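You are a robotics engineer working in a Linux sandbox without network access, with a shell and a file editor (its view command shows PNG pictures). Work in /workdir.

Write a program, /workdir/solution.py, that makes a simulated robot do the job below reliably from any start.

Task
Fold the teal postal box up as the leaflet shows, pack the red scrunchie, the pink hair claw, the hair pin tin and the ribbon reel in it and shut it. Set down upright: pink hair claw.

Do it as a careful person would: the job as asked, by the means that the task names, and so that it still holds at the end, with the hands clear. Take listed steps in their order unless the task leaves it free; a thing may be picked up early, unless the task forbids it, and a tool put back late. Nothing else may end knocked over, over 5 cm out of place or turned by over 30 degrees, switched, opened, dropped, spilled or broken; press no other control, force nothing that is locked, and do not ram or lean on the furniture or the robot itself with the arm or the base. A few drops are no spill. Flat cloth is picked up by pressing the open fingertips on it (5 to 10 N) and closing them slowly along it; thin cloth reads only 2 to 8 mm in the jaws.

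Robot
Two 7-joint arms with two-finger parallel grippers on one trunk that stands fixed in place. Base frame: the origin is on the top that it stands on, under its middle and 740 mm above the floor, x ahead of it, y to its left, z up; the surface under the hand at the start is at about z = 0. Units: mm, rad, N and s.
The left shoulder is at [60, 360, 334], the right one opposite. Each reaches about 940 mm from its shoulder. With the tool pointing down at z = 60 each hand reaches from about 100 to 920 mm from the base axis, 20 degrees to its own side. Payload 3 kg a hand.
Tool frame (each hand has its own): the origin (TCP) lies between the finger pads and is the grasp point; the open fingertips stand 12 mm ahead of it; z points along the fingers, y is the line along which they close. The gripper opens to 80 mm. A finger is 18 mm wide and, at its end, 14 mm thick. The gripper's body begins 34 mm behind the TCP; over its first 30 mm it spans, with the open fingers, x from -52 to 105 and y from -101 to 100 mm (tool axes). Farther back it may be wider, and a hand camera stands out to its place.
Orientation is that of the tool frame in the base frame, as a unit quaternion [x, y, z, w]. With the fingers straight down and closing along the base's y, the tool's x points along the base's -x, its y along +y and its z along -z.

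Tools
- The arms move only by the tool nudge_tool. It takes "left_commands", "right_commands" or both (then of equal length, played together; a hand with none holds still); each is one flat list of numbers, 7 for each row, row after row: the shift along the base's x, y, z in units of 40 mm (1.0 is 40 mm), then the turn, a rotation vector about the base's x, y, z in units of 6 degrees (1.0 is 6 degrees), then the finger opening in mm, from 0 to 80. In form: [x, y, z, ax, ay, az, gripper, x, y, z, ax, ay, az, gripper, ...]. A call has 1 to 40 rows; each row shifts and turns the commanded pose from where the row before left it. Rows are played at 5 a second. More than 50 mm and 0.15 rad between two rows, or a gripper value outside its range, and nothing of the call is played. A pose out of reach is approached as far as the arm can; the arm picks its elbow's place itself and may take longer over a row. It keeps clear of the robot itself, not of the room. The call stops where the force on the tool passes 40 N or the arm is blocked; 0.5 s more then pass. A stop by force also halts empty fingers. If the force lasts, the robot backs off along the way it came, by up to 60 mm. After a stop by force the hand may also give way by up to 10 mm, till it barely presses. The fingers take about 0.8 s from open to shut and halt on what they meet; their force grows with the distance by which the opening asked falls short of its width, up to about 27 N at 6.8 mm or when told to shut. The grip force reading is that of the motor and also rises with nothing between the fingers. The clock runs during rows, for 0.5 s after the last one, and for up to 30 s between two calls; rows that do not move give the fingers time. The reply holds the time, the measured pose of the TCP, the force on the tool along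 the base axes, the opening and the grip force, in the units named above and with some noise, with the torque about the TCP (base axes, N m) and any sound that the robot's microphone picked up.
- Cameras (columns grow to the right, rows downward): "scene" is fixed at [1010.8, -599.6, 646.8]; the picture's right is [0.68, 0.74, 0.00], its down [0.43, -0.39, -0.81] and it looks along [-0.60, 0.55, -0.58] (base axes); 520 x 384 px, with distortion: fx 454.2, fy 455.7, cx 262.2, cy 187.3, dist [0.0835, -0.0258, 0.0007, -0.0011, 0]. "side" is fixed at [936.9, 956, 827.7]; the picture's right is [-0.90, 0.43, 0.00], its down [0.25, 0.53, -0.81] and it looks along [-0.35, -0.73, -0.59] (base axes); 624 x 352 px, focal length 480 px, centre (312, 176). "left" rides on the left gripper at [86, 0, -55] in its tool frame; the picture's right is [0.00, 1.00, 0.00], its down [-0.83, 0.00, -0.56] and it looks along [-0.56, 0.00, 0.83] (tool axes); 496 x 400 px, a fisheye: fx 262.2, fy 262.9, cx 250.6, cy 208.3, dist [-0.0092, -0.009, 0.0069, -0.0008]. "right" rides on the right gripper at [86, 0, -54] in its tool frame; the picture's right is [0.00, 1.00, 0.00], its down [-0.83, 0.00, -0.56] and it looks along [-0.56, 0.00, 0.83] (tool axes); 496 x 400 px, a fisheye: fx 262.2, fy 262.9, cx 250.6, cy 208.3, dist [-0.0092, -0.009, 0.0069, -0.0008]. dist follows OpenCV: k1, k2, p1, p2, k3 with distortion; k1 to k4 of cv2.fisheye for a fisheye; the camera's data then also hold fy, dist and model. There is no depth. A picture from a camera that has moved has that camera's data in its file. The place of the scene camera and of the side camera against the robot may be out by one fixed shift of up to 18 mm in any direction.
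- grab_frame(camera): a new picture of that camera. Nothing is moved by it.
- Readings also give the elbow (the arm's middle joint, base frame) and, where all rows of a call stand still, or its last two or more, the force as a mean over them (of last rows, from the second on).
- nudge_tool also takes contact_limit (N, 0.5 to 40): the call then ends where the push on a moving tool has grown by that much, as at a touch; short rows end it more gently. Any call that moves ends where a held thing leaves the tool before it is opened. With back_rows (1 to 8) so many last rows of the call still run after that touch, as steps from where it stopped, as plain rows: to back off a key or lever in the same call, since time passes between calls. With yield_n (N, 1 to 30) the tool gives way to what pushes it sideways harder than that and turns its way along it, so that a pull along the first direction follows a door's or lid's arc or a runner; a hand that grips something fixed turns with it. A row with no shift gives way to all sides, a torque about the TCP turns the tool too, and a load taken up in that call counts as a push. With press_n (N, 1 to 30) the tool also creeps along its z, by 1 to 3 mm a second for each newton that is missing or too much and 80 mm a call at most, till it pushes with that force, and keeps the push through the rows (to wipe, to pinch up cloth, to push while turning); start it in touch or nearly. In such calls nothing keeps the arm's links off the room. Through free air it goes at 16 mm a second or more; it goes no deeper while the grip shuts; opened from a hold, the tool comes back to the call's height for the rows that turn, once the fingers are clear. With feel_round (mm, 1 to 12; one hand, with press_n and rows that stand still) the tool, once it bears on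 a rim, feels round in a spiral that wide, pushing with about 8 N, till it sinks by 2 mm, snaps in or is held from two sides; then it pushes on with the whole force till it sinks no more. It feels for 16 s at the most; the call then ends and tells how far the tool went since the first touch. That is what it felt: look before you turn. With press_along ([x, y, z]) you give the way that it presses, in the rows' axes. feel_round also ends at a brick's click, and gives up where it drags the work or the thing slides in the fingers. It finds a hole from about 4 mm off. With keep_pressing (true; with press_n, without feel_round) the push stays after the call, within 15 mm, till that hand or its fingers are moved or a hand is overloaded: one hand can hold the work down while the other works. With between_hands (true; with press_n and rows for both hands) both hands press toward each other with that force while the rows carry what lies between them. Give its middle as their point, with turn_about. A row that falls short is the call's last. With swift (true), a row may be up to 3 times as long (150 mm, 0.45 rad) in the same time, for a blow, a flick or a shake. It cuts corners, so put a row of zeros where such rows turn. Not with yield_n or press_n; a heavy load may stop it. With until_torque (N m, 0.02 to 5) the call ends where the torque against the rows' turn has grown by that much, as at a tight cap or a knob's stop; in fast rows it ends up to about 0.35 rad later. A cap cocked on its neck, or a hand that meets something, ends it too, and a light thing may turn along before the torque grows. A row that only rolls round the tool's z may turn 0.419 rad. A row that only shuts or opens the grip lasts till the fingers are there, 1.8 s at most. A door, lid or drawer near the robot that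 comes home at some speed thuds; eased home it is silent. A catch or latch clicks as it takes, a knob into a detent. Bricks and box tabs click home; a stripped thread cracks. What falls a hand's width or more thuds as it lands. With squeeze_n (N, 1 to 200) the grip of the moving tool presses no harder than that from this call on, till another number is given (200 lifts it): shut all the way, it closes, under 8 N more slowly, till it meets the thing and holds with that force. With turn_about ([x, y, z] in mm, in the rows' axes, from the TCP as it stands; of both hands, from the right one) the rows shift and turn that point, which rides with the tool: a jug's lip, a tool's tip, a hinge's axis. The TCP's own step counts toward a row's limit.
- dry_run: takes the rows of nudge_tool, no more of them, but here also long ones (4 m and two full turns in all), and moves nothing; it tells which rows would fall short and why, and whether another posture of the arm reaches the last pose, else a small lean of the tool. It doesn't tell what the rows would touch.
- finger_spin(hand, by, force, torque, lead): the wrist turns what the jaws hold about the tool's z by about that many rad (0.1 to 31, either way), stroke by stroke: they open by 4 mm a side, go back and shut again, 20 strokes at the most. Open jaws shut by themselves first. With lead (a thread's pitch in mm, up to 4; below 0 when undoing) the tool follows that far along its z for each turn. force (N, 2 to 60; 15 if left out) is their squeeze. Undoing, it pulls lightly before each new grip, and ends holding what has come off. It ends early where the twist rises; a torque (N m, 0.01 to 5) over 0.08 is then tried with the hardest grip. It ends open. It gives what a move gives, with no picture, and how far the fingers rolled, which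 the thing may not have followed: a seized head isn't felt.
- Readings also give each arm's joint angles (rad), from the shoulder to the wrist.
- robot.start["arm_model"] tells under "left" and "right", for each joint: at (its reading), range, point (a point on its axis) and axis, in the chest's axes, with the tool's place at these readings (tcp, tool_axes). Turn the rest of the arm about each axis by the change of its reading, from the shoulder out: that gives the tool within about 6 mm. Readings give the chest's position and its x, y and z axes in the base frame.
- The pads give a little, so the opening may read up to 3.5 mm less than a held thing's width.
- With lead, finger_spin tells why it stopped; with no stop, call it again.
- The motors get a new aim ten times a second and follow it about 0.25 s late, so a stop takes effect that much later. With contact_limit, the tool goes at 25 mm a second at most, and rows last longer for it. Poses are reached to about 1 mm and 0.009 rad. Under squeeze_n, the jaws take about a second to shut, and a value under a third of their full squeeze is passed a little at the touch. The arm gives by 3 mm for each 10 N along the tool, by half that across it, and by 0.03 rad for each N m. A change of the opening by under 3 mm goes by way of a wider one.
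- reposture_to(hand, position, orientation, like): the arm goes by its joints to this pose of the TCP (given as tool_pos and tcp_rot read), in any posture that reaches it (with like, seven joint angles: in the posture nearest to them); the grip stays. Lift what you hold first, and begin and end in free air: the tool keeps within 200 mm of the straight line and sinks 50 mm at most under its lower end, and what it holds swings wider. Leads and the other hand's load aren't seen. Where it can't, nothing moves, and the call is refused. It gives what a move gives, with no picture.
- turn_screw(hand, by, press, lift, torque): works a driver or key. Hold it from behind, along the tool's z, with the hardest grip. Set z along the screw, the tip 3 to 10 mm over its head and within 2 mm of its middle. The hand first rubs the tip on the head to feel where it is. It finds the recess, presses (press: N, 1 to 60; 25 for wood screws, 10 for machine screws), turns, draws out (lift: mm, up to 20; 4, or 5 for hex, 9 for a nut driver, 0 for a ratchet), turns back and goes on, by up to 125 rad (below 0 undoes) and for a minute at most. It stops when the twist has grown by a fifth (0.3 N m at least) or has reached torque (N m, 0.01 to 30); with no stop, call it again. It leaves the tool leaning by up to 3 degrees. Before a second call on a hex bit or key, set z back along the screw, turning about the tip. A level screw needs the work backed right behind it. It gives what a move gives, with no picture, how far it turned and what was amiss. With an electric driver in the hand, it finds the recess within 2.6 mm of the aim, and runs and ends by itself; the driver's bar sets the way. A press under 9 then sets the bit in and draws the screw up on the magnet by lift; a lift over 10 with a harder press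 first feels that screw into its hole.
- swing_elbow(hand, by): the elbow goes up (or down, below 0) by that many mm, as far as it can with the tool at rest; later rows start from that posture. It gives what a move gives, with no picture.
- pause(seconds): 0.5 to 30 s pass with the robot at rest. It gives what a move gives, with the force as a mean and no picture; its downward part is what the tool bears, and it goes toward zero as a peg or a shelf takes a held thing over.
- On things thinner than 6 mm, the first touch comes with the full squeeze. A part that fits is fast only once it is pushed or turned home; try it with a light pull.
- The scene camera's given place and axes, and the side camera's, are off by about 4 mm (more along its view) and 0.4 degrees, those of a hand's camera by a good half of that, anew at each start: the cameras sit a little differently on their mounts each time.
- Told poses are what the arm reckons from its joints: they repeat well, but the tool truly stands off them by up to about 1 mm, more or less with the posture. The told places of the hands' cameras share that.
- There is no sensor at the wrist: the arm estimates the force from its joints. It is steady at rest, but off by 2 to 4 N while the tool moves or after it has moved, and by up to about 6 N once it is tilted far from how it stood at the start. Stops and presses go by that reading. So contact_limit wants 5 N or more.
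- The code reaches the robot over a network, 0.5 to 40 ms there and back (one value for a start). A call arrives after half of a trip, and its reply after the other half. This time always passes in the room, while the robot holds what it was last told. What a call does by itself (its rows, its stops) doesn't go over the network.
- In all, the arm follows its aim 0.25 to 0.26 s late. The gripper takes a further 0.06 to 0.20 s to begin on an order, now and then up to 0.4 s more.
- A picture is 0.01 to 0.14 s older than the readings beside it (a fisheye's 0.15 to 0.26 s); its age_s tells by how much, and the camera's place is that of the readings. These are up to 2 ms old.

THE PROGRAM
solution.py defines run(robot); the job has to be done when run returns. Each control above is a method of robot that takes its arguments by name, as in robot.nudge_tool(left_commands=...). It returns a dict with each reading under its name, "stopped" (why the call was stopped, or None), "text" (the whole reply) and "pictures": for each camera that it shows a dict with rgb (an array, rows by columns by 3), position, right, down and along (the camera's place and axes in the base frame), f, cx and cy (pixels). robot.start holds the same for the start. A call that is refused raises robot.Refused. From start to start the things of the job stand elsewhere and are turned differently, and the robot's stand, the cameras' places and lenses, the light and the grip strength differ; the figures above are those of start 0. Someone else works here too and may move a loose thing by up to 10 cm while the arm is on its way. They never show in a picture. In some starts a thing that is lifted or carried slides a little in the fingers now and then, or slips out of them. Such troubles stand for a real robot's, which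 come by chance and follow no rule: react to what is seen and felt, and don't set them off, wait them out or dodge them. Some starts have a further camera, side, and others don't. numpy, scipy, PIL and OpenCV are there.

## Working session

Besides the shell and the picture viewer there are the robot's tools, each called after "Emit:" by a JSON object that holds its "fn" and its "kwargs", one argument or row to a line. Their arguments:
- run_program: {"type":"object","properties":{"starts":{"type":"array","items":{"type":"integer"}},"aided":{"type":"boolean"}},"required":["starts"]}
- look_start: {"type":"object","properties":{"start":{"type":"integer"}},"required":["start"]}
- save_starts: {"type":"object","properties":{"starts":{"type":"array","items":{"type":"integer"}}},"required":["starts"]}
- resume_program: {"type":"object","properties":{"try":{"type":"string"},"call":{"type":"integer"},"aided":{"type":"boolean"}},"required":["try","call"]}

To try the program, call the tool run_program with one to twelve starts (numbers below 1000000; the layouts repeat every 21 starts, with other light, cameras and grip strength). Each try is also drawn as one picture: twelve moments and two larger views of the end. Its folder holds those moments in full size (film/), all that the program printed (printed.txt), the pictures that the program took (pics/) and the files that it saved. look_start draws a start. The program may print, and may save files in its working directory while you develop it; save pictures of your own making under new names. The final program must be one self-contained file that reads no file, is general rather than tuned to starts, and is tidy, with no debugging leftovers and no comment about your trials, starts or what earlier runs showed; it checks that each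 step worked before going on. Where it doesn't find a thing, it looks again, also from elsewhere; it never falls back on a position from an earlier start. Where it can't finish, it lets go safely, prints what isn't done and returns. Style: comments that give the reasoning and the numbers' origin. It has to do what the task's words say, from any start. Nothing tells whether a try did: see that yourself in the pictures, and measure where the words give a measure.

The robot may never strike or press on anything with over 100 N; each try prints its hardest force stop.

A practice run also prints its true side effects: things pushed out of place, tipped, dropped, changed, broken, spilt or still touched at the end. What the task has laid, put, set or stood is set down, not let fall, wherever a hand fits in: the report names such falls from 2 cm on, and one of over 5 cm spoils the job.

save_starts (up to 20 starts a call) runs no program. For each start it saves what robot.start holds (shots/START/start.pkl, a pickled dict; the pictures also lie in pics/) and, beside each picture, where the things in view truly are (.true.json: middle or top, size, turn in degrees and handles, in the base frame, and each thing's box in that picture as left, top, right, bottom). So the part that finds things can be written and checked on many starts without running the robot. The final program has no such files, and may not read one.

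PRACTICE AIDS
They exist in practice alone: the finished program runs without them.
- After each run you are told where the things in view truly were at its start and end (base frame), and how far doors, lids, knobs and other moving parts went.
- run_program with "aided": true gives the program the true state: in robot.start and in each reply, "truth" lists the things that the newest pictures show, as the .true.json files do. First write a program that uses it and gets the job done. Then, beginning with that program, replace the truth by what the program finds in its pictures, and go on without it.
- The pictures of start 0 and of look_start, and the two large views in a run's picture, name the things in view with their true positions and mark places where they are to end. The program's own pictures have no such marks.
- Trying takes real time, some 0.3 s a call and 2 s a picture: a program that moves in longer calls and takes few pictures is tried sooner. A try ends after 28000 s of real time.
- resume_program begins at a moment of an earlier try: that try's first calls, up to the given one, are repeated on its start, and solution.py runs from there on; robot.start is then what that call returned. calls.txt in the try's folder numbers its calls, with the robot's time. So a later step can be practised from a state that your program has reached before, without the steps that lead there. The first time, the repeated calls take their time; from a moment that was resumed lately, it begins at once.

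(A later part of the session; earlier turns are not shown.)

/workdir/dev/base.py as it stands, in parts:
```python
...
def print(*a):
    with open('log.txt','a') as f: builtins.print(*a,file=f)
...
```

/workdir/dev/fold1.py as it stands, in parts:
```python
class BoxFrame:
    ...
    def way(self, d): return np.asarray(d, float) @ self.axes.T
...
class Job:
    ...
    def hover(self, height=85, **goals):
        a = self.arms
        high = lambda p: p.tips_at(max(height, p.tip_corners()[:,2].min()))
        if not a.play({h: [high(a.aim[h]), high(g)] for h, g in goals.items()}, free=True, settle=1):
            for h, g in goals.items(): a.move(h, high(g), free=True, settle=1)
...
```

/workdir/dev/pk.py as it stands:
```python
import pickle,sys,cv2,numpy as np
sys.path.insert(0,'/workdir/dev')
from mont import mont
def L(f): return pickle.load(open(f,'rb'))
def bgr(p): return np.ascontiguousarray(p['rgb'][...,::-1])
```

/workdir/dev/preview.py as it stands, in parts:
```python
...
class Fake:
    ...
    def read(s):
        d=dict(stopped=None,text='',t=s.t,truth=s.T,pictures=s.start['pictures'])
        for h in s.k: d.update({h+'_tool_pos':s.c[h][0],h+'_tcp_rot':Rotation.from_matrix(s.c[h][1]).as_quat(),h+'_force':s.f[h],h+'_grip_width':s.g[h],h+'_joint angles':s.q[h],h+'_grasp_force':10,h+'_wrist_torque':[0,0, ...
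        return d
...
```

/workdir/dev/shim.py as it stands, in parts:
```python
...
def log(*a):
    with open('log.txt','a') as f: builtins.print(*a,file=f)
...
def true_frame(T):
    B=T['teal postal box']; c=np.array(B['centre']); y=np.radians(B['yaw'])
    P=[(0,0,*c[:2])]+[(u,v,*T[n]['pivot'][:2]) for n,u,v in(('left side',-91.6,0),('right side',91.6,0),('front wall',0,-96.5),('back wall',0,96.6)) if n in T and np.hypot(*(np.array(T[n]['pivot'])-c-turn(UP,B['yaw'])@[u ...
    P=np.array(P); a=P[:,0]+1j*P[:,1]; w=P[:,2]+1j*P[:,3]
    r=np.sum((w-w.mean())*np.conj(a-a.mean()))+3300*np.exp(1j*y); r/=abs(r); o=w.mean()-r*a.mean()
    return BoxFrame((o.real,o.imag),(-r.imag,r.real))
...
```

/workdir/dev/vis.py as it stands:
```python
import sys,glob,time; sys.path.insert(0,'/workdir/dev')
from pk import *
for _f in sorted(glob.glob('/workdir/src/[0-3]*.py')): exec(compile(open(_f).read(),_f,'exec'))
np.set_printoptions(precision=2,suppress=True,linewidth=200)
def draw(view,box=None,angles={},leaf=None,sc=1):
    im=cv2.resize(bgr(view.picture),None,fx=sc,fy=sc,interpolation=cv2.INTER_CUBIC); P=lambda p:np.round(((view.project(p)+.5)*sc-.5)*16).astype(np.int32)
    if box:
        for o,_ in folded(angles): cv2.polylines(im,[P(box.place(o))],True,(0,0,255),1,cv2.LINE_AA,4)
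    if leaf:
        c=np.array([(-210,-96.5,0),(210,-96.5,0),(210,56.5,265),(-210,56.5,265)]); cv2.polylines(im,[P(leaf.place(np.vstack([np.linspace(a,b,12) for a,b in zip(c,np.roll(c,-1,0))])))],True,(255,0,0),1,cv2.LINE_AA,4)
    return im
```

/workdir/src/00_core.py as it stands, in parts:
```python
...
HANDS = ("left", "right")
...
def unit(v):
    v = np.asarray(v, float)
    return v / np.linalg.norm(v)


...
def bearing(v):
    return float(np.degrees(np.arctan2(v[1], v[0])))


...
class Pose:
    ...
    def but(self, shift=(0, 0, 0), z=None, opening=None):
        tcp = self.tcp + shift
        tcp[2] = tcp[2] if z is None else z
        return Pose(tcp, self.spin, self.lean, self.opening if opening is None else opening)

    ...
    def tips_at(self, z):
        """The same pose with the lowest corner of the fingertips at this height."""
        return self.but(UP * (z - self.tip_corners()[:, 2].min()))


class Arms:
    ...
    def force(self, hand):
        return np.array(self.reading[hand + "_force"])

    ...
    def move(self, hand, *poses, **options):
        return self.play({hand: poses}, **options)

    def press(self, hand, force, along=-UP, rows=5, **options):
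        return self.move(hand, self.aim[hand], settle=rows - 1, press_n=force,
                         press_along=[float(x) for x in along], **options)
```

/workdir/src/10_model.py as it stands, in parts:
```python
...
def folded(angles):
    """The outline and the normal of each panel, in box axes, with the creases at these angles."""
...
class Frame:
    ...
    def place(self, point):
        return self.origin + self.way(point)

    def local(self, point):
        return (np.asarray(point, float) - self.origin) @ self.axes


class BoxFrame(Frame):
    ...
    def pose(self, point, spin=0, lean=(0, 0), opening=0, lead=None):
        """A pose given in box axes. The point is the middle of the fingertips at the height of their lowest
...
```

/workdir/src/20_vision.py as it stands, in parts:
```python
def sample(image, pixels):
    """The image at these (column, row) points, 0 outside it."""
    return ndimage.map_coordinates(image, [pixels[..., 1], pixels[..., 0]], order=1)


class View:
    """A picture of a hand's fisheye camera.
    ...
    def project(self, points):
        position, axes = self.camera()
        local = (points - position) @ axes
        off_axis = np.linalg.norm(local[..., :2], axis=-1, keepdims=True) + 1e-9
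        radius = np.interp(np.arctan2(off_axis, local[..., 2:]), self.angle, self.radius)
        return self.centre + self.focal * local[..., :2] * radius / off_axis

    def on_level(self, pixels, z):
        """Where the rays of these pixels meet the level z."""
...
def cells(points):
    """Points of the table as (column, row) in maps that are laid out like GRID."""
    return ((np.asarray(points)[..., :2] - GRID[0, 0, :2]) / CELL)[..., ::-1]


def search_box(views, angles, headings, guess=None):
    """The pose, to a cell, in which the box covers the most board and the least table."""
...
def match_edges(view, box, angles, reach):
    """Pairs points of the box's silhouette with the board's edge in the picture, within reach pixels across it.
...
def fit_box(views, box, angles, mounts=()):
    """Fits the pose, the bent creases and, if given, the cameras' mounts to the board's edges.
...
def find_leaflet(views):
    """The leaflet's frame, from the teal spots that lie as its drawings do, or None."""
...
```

```bash
cd /workdir && sh dev/log; cat > tmp/t3.py <<'E'
exec(open('/workdir/dev/vis.py').read())
M={h:np.zeros(6) for h in HANDS}; V=[]
for f in sorted(glob.glob('runs/066*/s0*.pkl')):
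    p,T=L(f); V.append(View(p,M[f.split('_')[-1][:-4]]))
print([T[n]['pivot'] for n in('left side','right side','front wall','back wall')])
b=search_box(V,{},range(0,360,4))
for k in range(2):
    for v in V:
        q,_,s=fit_box([v],b,{}); print('  ',q.origin,round(q.heading,2),np.array(s))
    q,_,s=fit_box(V,b,{},list(M.values())); print('  all',q.origin,round(q.heading,2),np.array(s),M)
S=folded({}); mid=np.vstack([o for o,_ in S]); R=[[] for _ in mid]
for v in V:
    i,f,n,e,_=match_edges(v,q,{},3); P=mid[i]+f*[0,0,1.5]; E=q.local(v.on_level(e,P[:,2:])); sg=np.sign(((e-v.project(q.place(P)))*n).sum(1))
    for k,d in zip(i,sg*np.linalg.norm(E-P,axis=1)): R[k].append(d)
k=0
for (name,_),(o,_) in zip(PANELS.items(),S):
    r=[np.median(x) for x in R[k:k+len(o)] if len(x)>2]; k+=len(o)
    if r: print(name,' '.join('%.1f'%x for x in r[::2]))
E
python3 tmp/t3.py
```

```text
  STOP 6 stopped in row 4 (right hand): the force on the tool passed its limit at 40 N 
15 10 20 (0, 60) [ 1.  16.2  0. ] [-2.3  0.2  2. ]
  STOP 11 stopped in row 2 (right hand): the force on the tool passed its limit at 40 N 
22 10 20 (0, 60) [0.6 0.6 0. ] [-2.3 -0.4  6.7]
22 10 20 (0, -60) [  1.8 -46.6   0. ] [-3.1 11.5 21.4]
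  STOP 21 stopped in row 2 (right hand): the force on the tool passed its limit at 40 N 
22 25 20 (0, 50) [0.4 0.2 0. ] [-1.3  0.7  1.8]
  STOP 26 stopped in row 12 (right hand): the force on the tool passed its limit at 40 N 
22 3 20 (0, -60) [  1.2 -19.4   0. ] [-1.3  0.9  1.7]
  STOP 31 stopped in row 5 (right hand): the force on the tool passed its limit at 40 N 
22 10 20 (-50, 0) [-24.8   1.    0. ] [-0.6  2.7  3.4]
  STOP 36 stopped in row 2 (right hand): the force on the tool passed its limit at 40 N 
22 10 10 (50, 0) [4.  1.6 0. ] [-2.3  0.   2.8]
  STOP 41 stopped in row 2 (right hand): the force on the tool passed its limit at 40 N 
22 10 10 (0, 60) [0.4 2.  0. ] [-2.5  1.2  1.9]
  STOP 46 stopped in row 5 (right hand): the force on the tool passed its limit at 40 N 
22 10 35 (0, -60) [  1.  -21.6   0. ] [-2.8  2.3  4.2]
#50 t98 on box 513 -4 1.8  |F 0 0 5.9 f -7 -3 21 g80 |K 3 504 288.4 f 0 -1 -1 g80
#51 t100 turn20 box 513 -4 1.6  |F 3 0 6.1 f 1 1 21 g80 |K 1 504 288.5 f -0 0 -0 g80
#58 t111 on2 box 513 -4 1.4  |F 1 -50 6.2 f -7 -2 22 g80 |K 1 281 6.1 f -4 -1 20 g80
  STOP 59 stopped in row 4 (right hand): the force on the tool passed its limit at 40 N 
#59 t112 two -15 (0, 0) box 510 -3 -2.2  |F -5 -51 6.8 f -2 1 3 g80 |K 2 281 6.6 f -1 -1 -1 g80
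#66 t120 on2 box 510 -3 -2.2  |F 0 -51 6.0 f -5 -2 20 g80 |K -0 279 6.2 f -7 -1 20 g80
  STOP 67 stopped in row 3 (right hand): the force on the tool passed its limit at 44 N 
#67 t121 two 15 (0, 0) box 513 -2 -1.0  |F 4 -50 6.4 f 0 4 3 g80 |K -2 281 6.5 f -2 0 -1 g80
#74 t130 on2 box 513 -2 -1.0  |F 0 -50 6.0 f -5 -0 19 g80 |K 1 280 6.1 f -9 -3 19 g80
  STOP 75 stopped in row 6 (right hand): the force on the tool passed its limit at 40 N 
#75 t131 two 0 (-50, 0) box 491 -1 0.7  |F -12 -52 6.4 f -3 2 1 g80 |K -3 280 6.5 f -1 1 -0 g80
[[435.0, 54.0, 2.0], [618.0, 69.0, 2.0], [534.0, -35.0, 2.0], [518.0, 157.0, 2.0]]
   [525.44  65.03   0.  ] 4.9 [0.79]
   [530.41  64.65   0.  ] 4.88 [0.79]
   [527.95  58.29   0.  ] 4.83 [0.78]
   [527.51  58.36   0.  ] 4.73 [0.71]
   [524.33  60.5    0.  ] 4.45 [0.66]
   [526.65  59.34   0.  ] 4.54 [0.69]
   [527.39  64.85   0.  ] 4.4 [0.72]
   [527.38  65.83   0.  ] 4.41 [0.59]
  all [525.97  62.19   0.  ] 4.6 [0.94 0.93 0.91 0.68 0.93 0.93 0.89 0.63] {'left': array([-2.71,  1.3 , -1.74, -0.15, -0.07,  0.14]), 'right': array([ 0.74,  1.8 , -2.41, -0.17,  0.19, -0.08])}
   [526.22  62.08   0.  ] 4.64 [0.94]
   [526.22  61.14   0.  ] 4.65 [0.91]
   [526.51  61.95   0.  ] 4.65 [0.92]
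   [525.82  62.24   0.  ] 4.58 [0.69]
   [525.57  62.45   0.  ] 4.56 [0.94]
   [525.9   62.42   0.  ] 4.57 [0.94]
   [526.04  62.71   0.  ] 4.55 [0.91]
   [525.94  61.18   0.  ] 4.59 [0.6]
  all [525.97  62.19   0.  ] 4.6 [0.94 0.93 0.91 0.68 0.93 0.93 0.89 0.63] {'left': array([-2.71,  1.3 , -1.74, -0.15, -0.07,  0.14]), 'right': array([ 0.74,  1.8 , -2.41, -0.17,  0.19, -0.08])}
rim -0.7
inner -0.4 0.1 0.4 0.6 0.8 0.7 0.9 0.5 1.5 1.0 1.3 1.3 1.6 1.6 1.1 1.0 1.2 0.8 0.9 0.9 0.5 0.3 0.3 1.5 1.3 1.3 0.3 0.8 0.8 -0.5 0.3 0.3 0.2 -0.1 -0.2
lid 0.6 1.1 1.1 -1.8 1.4
flap 0.5 0.4 0.3 0.0 -0.1 -1.4 0.6 0.4 0.9 0.6 0.5 0.6 0.6 -0.1 0.4 0.3 0.8 0.1 0.4 0.3 0.5 0.8 0.7 -1.7 -0.1 -0.2 -0.0 -0.0 0.2
('side', 1) -1.2 -0.3 -0.4 -0.2 -0.3 -0.1 -0.2 -0.4 -0.5 -0.3 -0.1 -0.1 -0.2 -0.3 -0.2 -0.3 -0.1 -0.1 -0.2 -0.2 -0.2 -0.2 -0.2 -0.2
('ear', 1, -1) -0.1 -0.4 -0.4 -0.0 -0.2 0.7 0.9 0.2 2.0 1.8 1.6 1.7
('ear', 1, 1) -0.6 -0.6 -0.7 -0.6 -0.9 -0.3 -0.5 -1.5 0.1 0.1 0.3
('wing', 1) -0.8 -0.7 -1.4 -2.8 -1.7 -1.0 -0.8 -0.2 -0.5 -0.1 -0.1 -0.1 -0.1 -0.2 -0.1 0.0 -0.0 0.0 -0.2 -0.0 -0.7 1.1 1.7 1.5 1.5 1.6
('side', -1) -2.1 -0.6 -1.2 -1.1 -1.1 -0.7 -1.0 -0.9 -0.8 -1.1 -0.9 -0.8 -0.9 -1.0 -0.8 -1.1 -1.0 -0.7 -1.0 -0.7 -0.7 -0.8 -0.7 -1.0
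('ear', -1, -1) -0.9 -1.3 -1.3 -1.3 -0.9 0.2 0.1 -0.3 1.3 1.7 1.6 1.5
('ear', -1, 1) -0.9 -0.8 -0.9 -0.7 -1.2 -0.3 -0.3 -2.0 0.4 0.3 0.2
('wing', -1) -0.8 -0.8 -1.4 -2.8 -1.6 -1.1 -0.8 -0.2 -0.2 -0.1 -0.1 -0.1 0.0 -0.1 -0.5 -0.6 -0.6 -0.3 -0.6 -0.4 -1.5 1.1 1.7 1.7 1.5 1.2
```

```bash
cd /workdir && sh dev/mk <<'E'
    job.robot.strict=False
    job.hover(right=box.pose((0,0,0),90,(0,0),0),height=40)
    def go(force,step,lean,spin,at,d,g=0):
        job.locate(); box=job.box; d=np.array(d,float)
        h=box.pose((*at,0),spin,lean*unit(d),g,lead=(0,0,-1)); job.hover(right=h,height=20); a.move('right',h.tips_at(5.5)); a.press('right',force,rows=7); o=true_frame(job.robot.T); p=a.aim['right'].tcp
        a.move('right',a.aim['right'].but(box.way((*d,0))),step=step,press_n=force,press_along=[0,0,-1]); n=true_frame(job.robot.T); log(force,step,lean,spin,at,d,'hand',((a.aim['right'].tcp-p)@o.axes),'box',o.local(n.origin)[:2],'%.1f'%(bearing(n.u)-bearing(o.u)),a.force('right'))
    for force,step,lean,spin,g in((10,10,20,90,0),(10,10,20,135,0),(10,25,20,90,0),(10,25,20,135,0),(14,10,20,135,0),(14,25,20,135,0),(14,4,20,135,0),(20,10,20,135,0),(10,10,20,90,80),(14,25,20,90,80)):
        go(force,step,lean,spin,(0,0),(0,60 if job.robot.T['teal postal box']['centre'][1]<85 else -60),g)
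    go(10,10,20,90,(50,-97),(0,40))
    go(10,10,20,90,(50,-82),(0,-40))
    go(10,10,20,180,(100,-120),(-50,0))
    go(10,10,20,180,(85,-120),(50,0))
    go(10,10,20,180,(100,0),(-50,0))
    go(12,10,20,135,(-20,-175),(60,0))
E
```

```text
(no output)
```

Emit:
{"fn": "resume_program", "kwargs": {
  "try": "066_start4",
  "call": 20,
  "aided": true
}}

```text
start 4: the program ran to its end; ended at 143 s after 65 calls; force stops 2, the hardest at 40 N; side effects: post box inner is still touched; picture: runs/068_start4/film.png
truly, at the start (base frame, mm): teal postal box middle [526.0, 61.0, 2.0], turned 5.0 degrees; red scrunchie middle [495.0, -223.0, 14.0], its own corners [[517.0, -240.0, 14.0], [516.0, -204.0, 13.0], [472.0, -204.0, 13.0], [471.0, -238.0, 14.0]], 73% lying open; teal postal box inside top [526.0, 63.0, 3.0], turned 5.0 degrees; pink hair claw middle [491.0, -305.0, 19.0], turned 87.0 degrees; hair pin tin middle [401.0, -301.0, 14.0], turned 87.0 degrees; ribbon reel middle [405.0, -219.0, 15.0], turned 87.0 degrees; teal postal box right side middle [642.0, 71.0, 2.0], turned to 0.0 degrees (shut 90.0, open 0.0); teal postal box right back ear middle [632.0, 191.0, 2.0], turned to 0.0 degrees (shut 90.0, open 0.0); teal postal box back wall middle [516.0, 182.0, 2.0], turned to -0.0 degrees (shut 90.0, open 0.0); teal postal box right front ear middle [652.0, -51.0, 2.0], turned to -0.0 degrees (shut 90.0, open 0.0); teal postal box front wall middle [536.0, -60.0, 2.0], turned to -0.0 degrees (shut 90.0, open 0.0); order tray middle [448.0, -262.0, 6.0], turned 87.0 degrees; teal postal box right lid wing middle [612.0, 310.0, 2.0], turned to 0.0 degrees (shut 90.0, open 0.0); teal postal box wall top middle [539.0, -87.0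, 2.0], turned to -0.0 degrees (shut 90.0, open 0.0); teal postal box left side middle [411.0, 52.0, 2.0], turned to 0.0 degrees (shut 90.0, open 0.0); teal postal box lid middle [507.0, 298.0, 2.0], turned to 0.0 degrees (shut 90.0, open 0.0)
truly, at the end (base frame, mm): teal postal box middle [543.0, 88.0, 2.0], turned 8.0 degrees; red scrunchie middle [495.0, -223.0, 14.0], its own corners [[517.0, -240.0, 14.0], [516.0, -204.0, 13.0], [472.0, -204.0, 13.0], [471.0, -238.0, 14.0]], 73% lying open; teal postal box inside top [542.0, 90.0, 3.0], turned 8.0 degrees; pink hair claw middle [491.0, -305.0, 19.0], turned 87.0 degrees; hair pin tin middle [401.0, -301.0, 14.0], turned 87.0 degrees; ribbon reel middle [405.0, -219.0, 15.0], turned 87.0 degrees; teal postal box inner wall middle [567.0, -87.0, 2.0], turned to 0.1 degrees (shut 90.0, open 0.0); teal postal box wall top middle [564.0, -60.0, 2.0], turned to -0.1 degrees (shut 90.0, open 0.0); teal postal box front wall middle [560.0, -32.0, 2.0], turned to -0.0 degrees (shut 90.0, open 0.0); teal postal box left front ear middle [445.0, -50.0, 2.0], turned to 0.2 degrees (shut 90.0, open 0.0); teal postal box right front ear middle [675.0, -17.0, 2.0], turned to 0.2 degrees (shut 90.0, open 0.0); order tray middle [448.0, -262.0, 6.0], turned 87.0 degrees; teal postal box left side middle [428.0, 72.0, 2.0], turned to 0.3 degrees (shut 90.0, open 0.0); teal postal box right side middle [658.0, 104.0, 2.0], turned to 0.2 degrees (shut 90.0, open 0.0); teal postal box back wall middle [526.0, 208.0, 2.0], turned to -0.0 degrees (shut 90.0, open 0.0); teal postal box lid flap middle [494.0, 433.0, 2.0], turned to 0.0 degrees (shut 90.0, open 0.0)
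truly, parts that move: teal postal box right side turns from 90 (shut) to 0 (open) degrees: 0 at the start, 0 to 0.4 on the way, 0.2 at the end; teal postal box right back ear turns from 90 (shut) to 0 (open) degrees: 0 at the start, 0 to 0.3 on the way, 0.3 at the end; teal postal box back wall turns from 90 (shut) to 0 (open) degrees: -0 at the start, -0.2 to -0 on the way, -0 at the end; teal postal box right front ear turns from 90 (shut) to 0 (open) degrees: -0 at the start, -0.1 to 0.2 on the way, 0.2 at the end; teal postal box front wall turns from 90 (shut) to 0 (open) degrees: -0 at the start, -0 to 0.3 on the way, -0 at the end; teal postal box right lid wing turns from 90 (shut) to 0 (open) degrees: 0 at the start, 0 to 0.1 on the way, 0.1 at the end; teal postal box wall top turns from 90 (shut) to 0 (open) degrees: -0 at the start, -0.1 to 0.3 on the way, -0.1 at the end; teal postal box left side turns from 90 (shut) to 0 (open) degrees: 0 at the start, 0 to 0.3 on the way, 0.3 at the end
```

```bash
cd /workdir && sh dev/log
```

```text
10 10 20 90 (0, 0) [ 0. 60.] hand [ 0.9 59.3  0.3] box [ 1.3 34.4] 0.3 [-1.2 -2.   9.9]
10 10 20 135 (0, 0) [  0. -60.] hand [ -0.2 -58.9   0. ] box [  0.6 -56.9] -0.9 [-1.   5.4  8. ]
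  STOP 13 stopped in row 2 (right hand): the force on the tool passed its limit at 40 N 
10 25 20 90 (0, 0) [ 0. 60.] hand [2.5 7.8 0.5] box [1.1 4.5] 0.1 [-3.2  1.   1.3]
10 25 20 135 (0, 0) [ 0. 60.] hand [ 0.3 59.3 -0.2] box [-0.8 54.4] 0.4 [-2.5 -3.  11.3]
14 10 20 135 (0, 0) [  0. -60.] hand [  0.6 -56.2  -0.3] box [  1.4 -53.7] -0.9 [-3.9  6.7 13.9]
14 25 20 135 (0, 0) [ 0. 60.] hand [ 1.7 59.4  0.6] box [ 1.3 56.8] 0.5 [-2.1 -2.6 12.2]
14 4 20 135 (0, 0) [  0. -60.] hand [ -1.1 -57.6   0. ] box [  1.1 -52.4] -1.2 [-2.3  6.9 13. ]
20 10 20 135 (0, 0) [ 0. 60.] hand [ 2.8 59.   0.3] box [ 2.2 55.6] 0.9 [ 0.  -6.1 19.9]
10 10 20 90 (0, 0) [  0. -60.] hand [ -0.  -57.4   0.1] box [  1.5 -40.8] -0.1 [-2.6  4.7 11.2]
  STOP 41 stopped in row 3 (right hand): the force on the tool passed its limit at 40 N 
14 25 20 90 (0, 0) [ 0. 60.] hand [ 1.6 17.4  0.2] box [ 0.4 12.4] -0.0 [-2.   2.1  1.7]
10 10 20 90 (50, -97) [ 0. 40.] hand [ 1.  38.7  0.2] box [ 0.5 38. ] 0.6 [-0.8 -5.2 10.2]
10 10 20 90 (50, -82) [  0. -40.] hand [ -0.3 -39.8  -1.3] box [  2.9 -28.1] -1.3 [-0.5  3.4  6.9]
10 10 20 180 (100, -120) [-50.   0.] hand [-48.4   0.8  -0.6] box [-29.9   9.1] -5.4 [ 3.1  0.3 10. ]
10 10 20 180 (85, -120) [50.  0.] hand [49.7  0.5 -0.3] box [29.6 -7.8] 5.6 [-3.9  1.1  8. ]
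10 10 20 180 (100, 0) [-50.   0.] hand [-49.   -0.4  -0.5] box [-40.   1.] -0.4 [ 1.1 -2.9  6.6]
12 10 20 135 (-20, -175) [60.  0.] hand [60.4  0.   0.2] box [41.5  1.5] 5.2 [-5.2 -0.5 11.3]
```

```bash
cd /workdir && python3 - <<'E'
import glob,pickle,re
seen={}
for f in sorted(glob.glob('runs/*/hist.pkl')):
    for n,d in pickle.load(open(f,'rb')):
        if n and (d['stopped'] or 'reach' in d['text'] or d.get('heard')):
            t=' // '.join(l for l in d['text'].split('\n') if not l.startswith(('t:','left_','right_','chest','left joints','right joints','taken','stops so')) and 'pics/' not in l)
            k=re.sub(r'[-\d.]+|left|right','',t)
            if k not in seen: seen[k]=1; print(f[5:8],repr(d['stopped'])[:40],'|',t[:420])
E
```

```text
016 None | left hand out of reach, approached as far as the arm can: row 13 (row 13: the arm would meet the other arm; short by 11.0 mm and 0.017 rad)
017 'stopped in row 4 (left hand): the force | stopped in row 4 (left hand): the force on the tool passed its limit at 40 N (the readings are from after the stop); the commanded pose is now the measured one
023 None | right hand out of reach, approached as far as the arm can: row 7 (row 7: the arm would meet the robot's body; short by 3.0 mm and 0.0 rad)
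034 None | heard: click, click
037 'stopped in row 4 (right hand): the held | stopped in row 4 (right hand): the held thing left the tool; the commanded pose is now the measured one
057 'stopped in row 1 (right hand): the arm  | the left forearm leant on something, up to 36 N // stopped in row 1 (right hand): the arm was blocked (forearm on the other arm); the commanded pose is now the measured one
057 'stopped in row 1 (left hand): the arm w | stopped in row 1 (left hand): the arm was blocked (arm near the other arm); the commanded pose is now the measured one
057 'stopped in row 1 (right hand): the arm  | the left forearm leant on something, up to 27 N // stopped in row 1 (right hand): the arm was blocked (hand on something outside); the commanded pose is now the measured one
```

```bash
cd /workdir && cat > tmp/t3.py <<'E'
exec(open('/workdir/dev/vis.py').read())
ims=[]
for r in sorted(glob.glob('runs/065*')):
    M={h:np.zeros(6) for h in HANDS}; V=[]
    for f in sorted(glob.glob(r+'/s0*.pkl')):
        p,T=L(f); V.append(View(p,M[f.split('_')[-1][:-4]]))
    b=search_box(V,{},range(0,360,4)); q,_,s=fit_box(V,b,{}); lf=find_leaflet(V)
    w=sum(sample(v.wood.astype(np.float32),v.project(GRID)) for v in V)
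    im=cv2.cvtColor((np.where(w>.5,80+w*40,0)).astype(np.uint8),cv2.COLOR_GRAY2BGR); P=lambda p:np.round(cells(p)).astype(np.int32)
    for o,_ in folded({}): cv2.polylines(im,[P(q.place(o))],True,(200,200,0))
    cv2.polylines(im,[P(lf.place([(-210,-96,0),(210,-96,0),(210,96,0),(-210,96,0)]))],True,(0,0,255))
    for c,rr in(((60,360),75),((60,-360),75),((0,0),45)): cv2.circle(im,tuple(map(int,P(c))),rr//5,(0,255,0))
    ims.append(im[20:300,20:420].transpose(1,0,2)[::-1])
cv2.imwrite('tmp/a.png',cv2.resize(np.hstack(ims),None,fx=1.3,fy=1.3))
E
python3 tmp/t3.py
```

```text
(no output)
```

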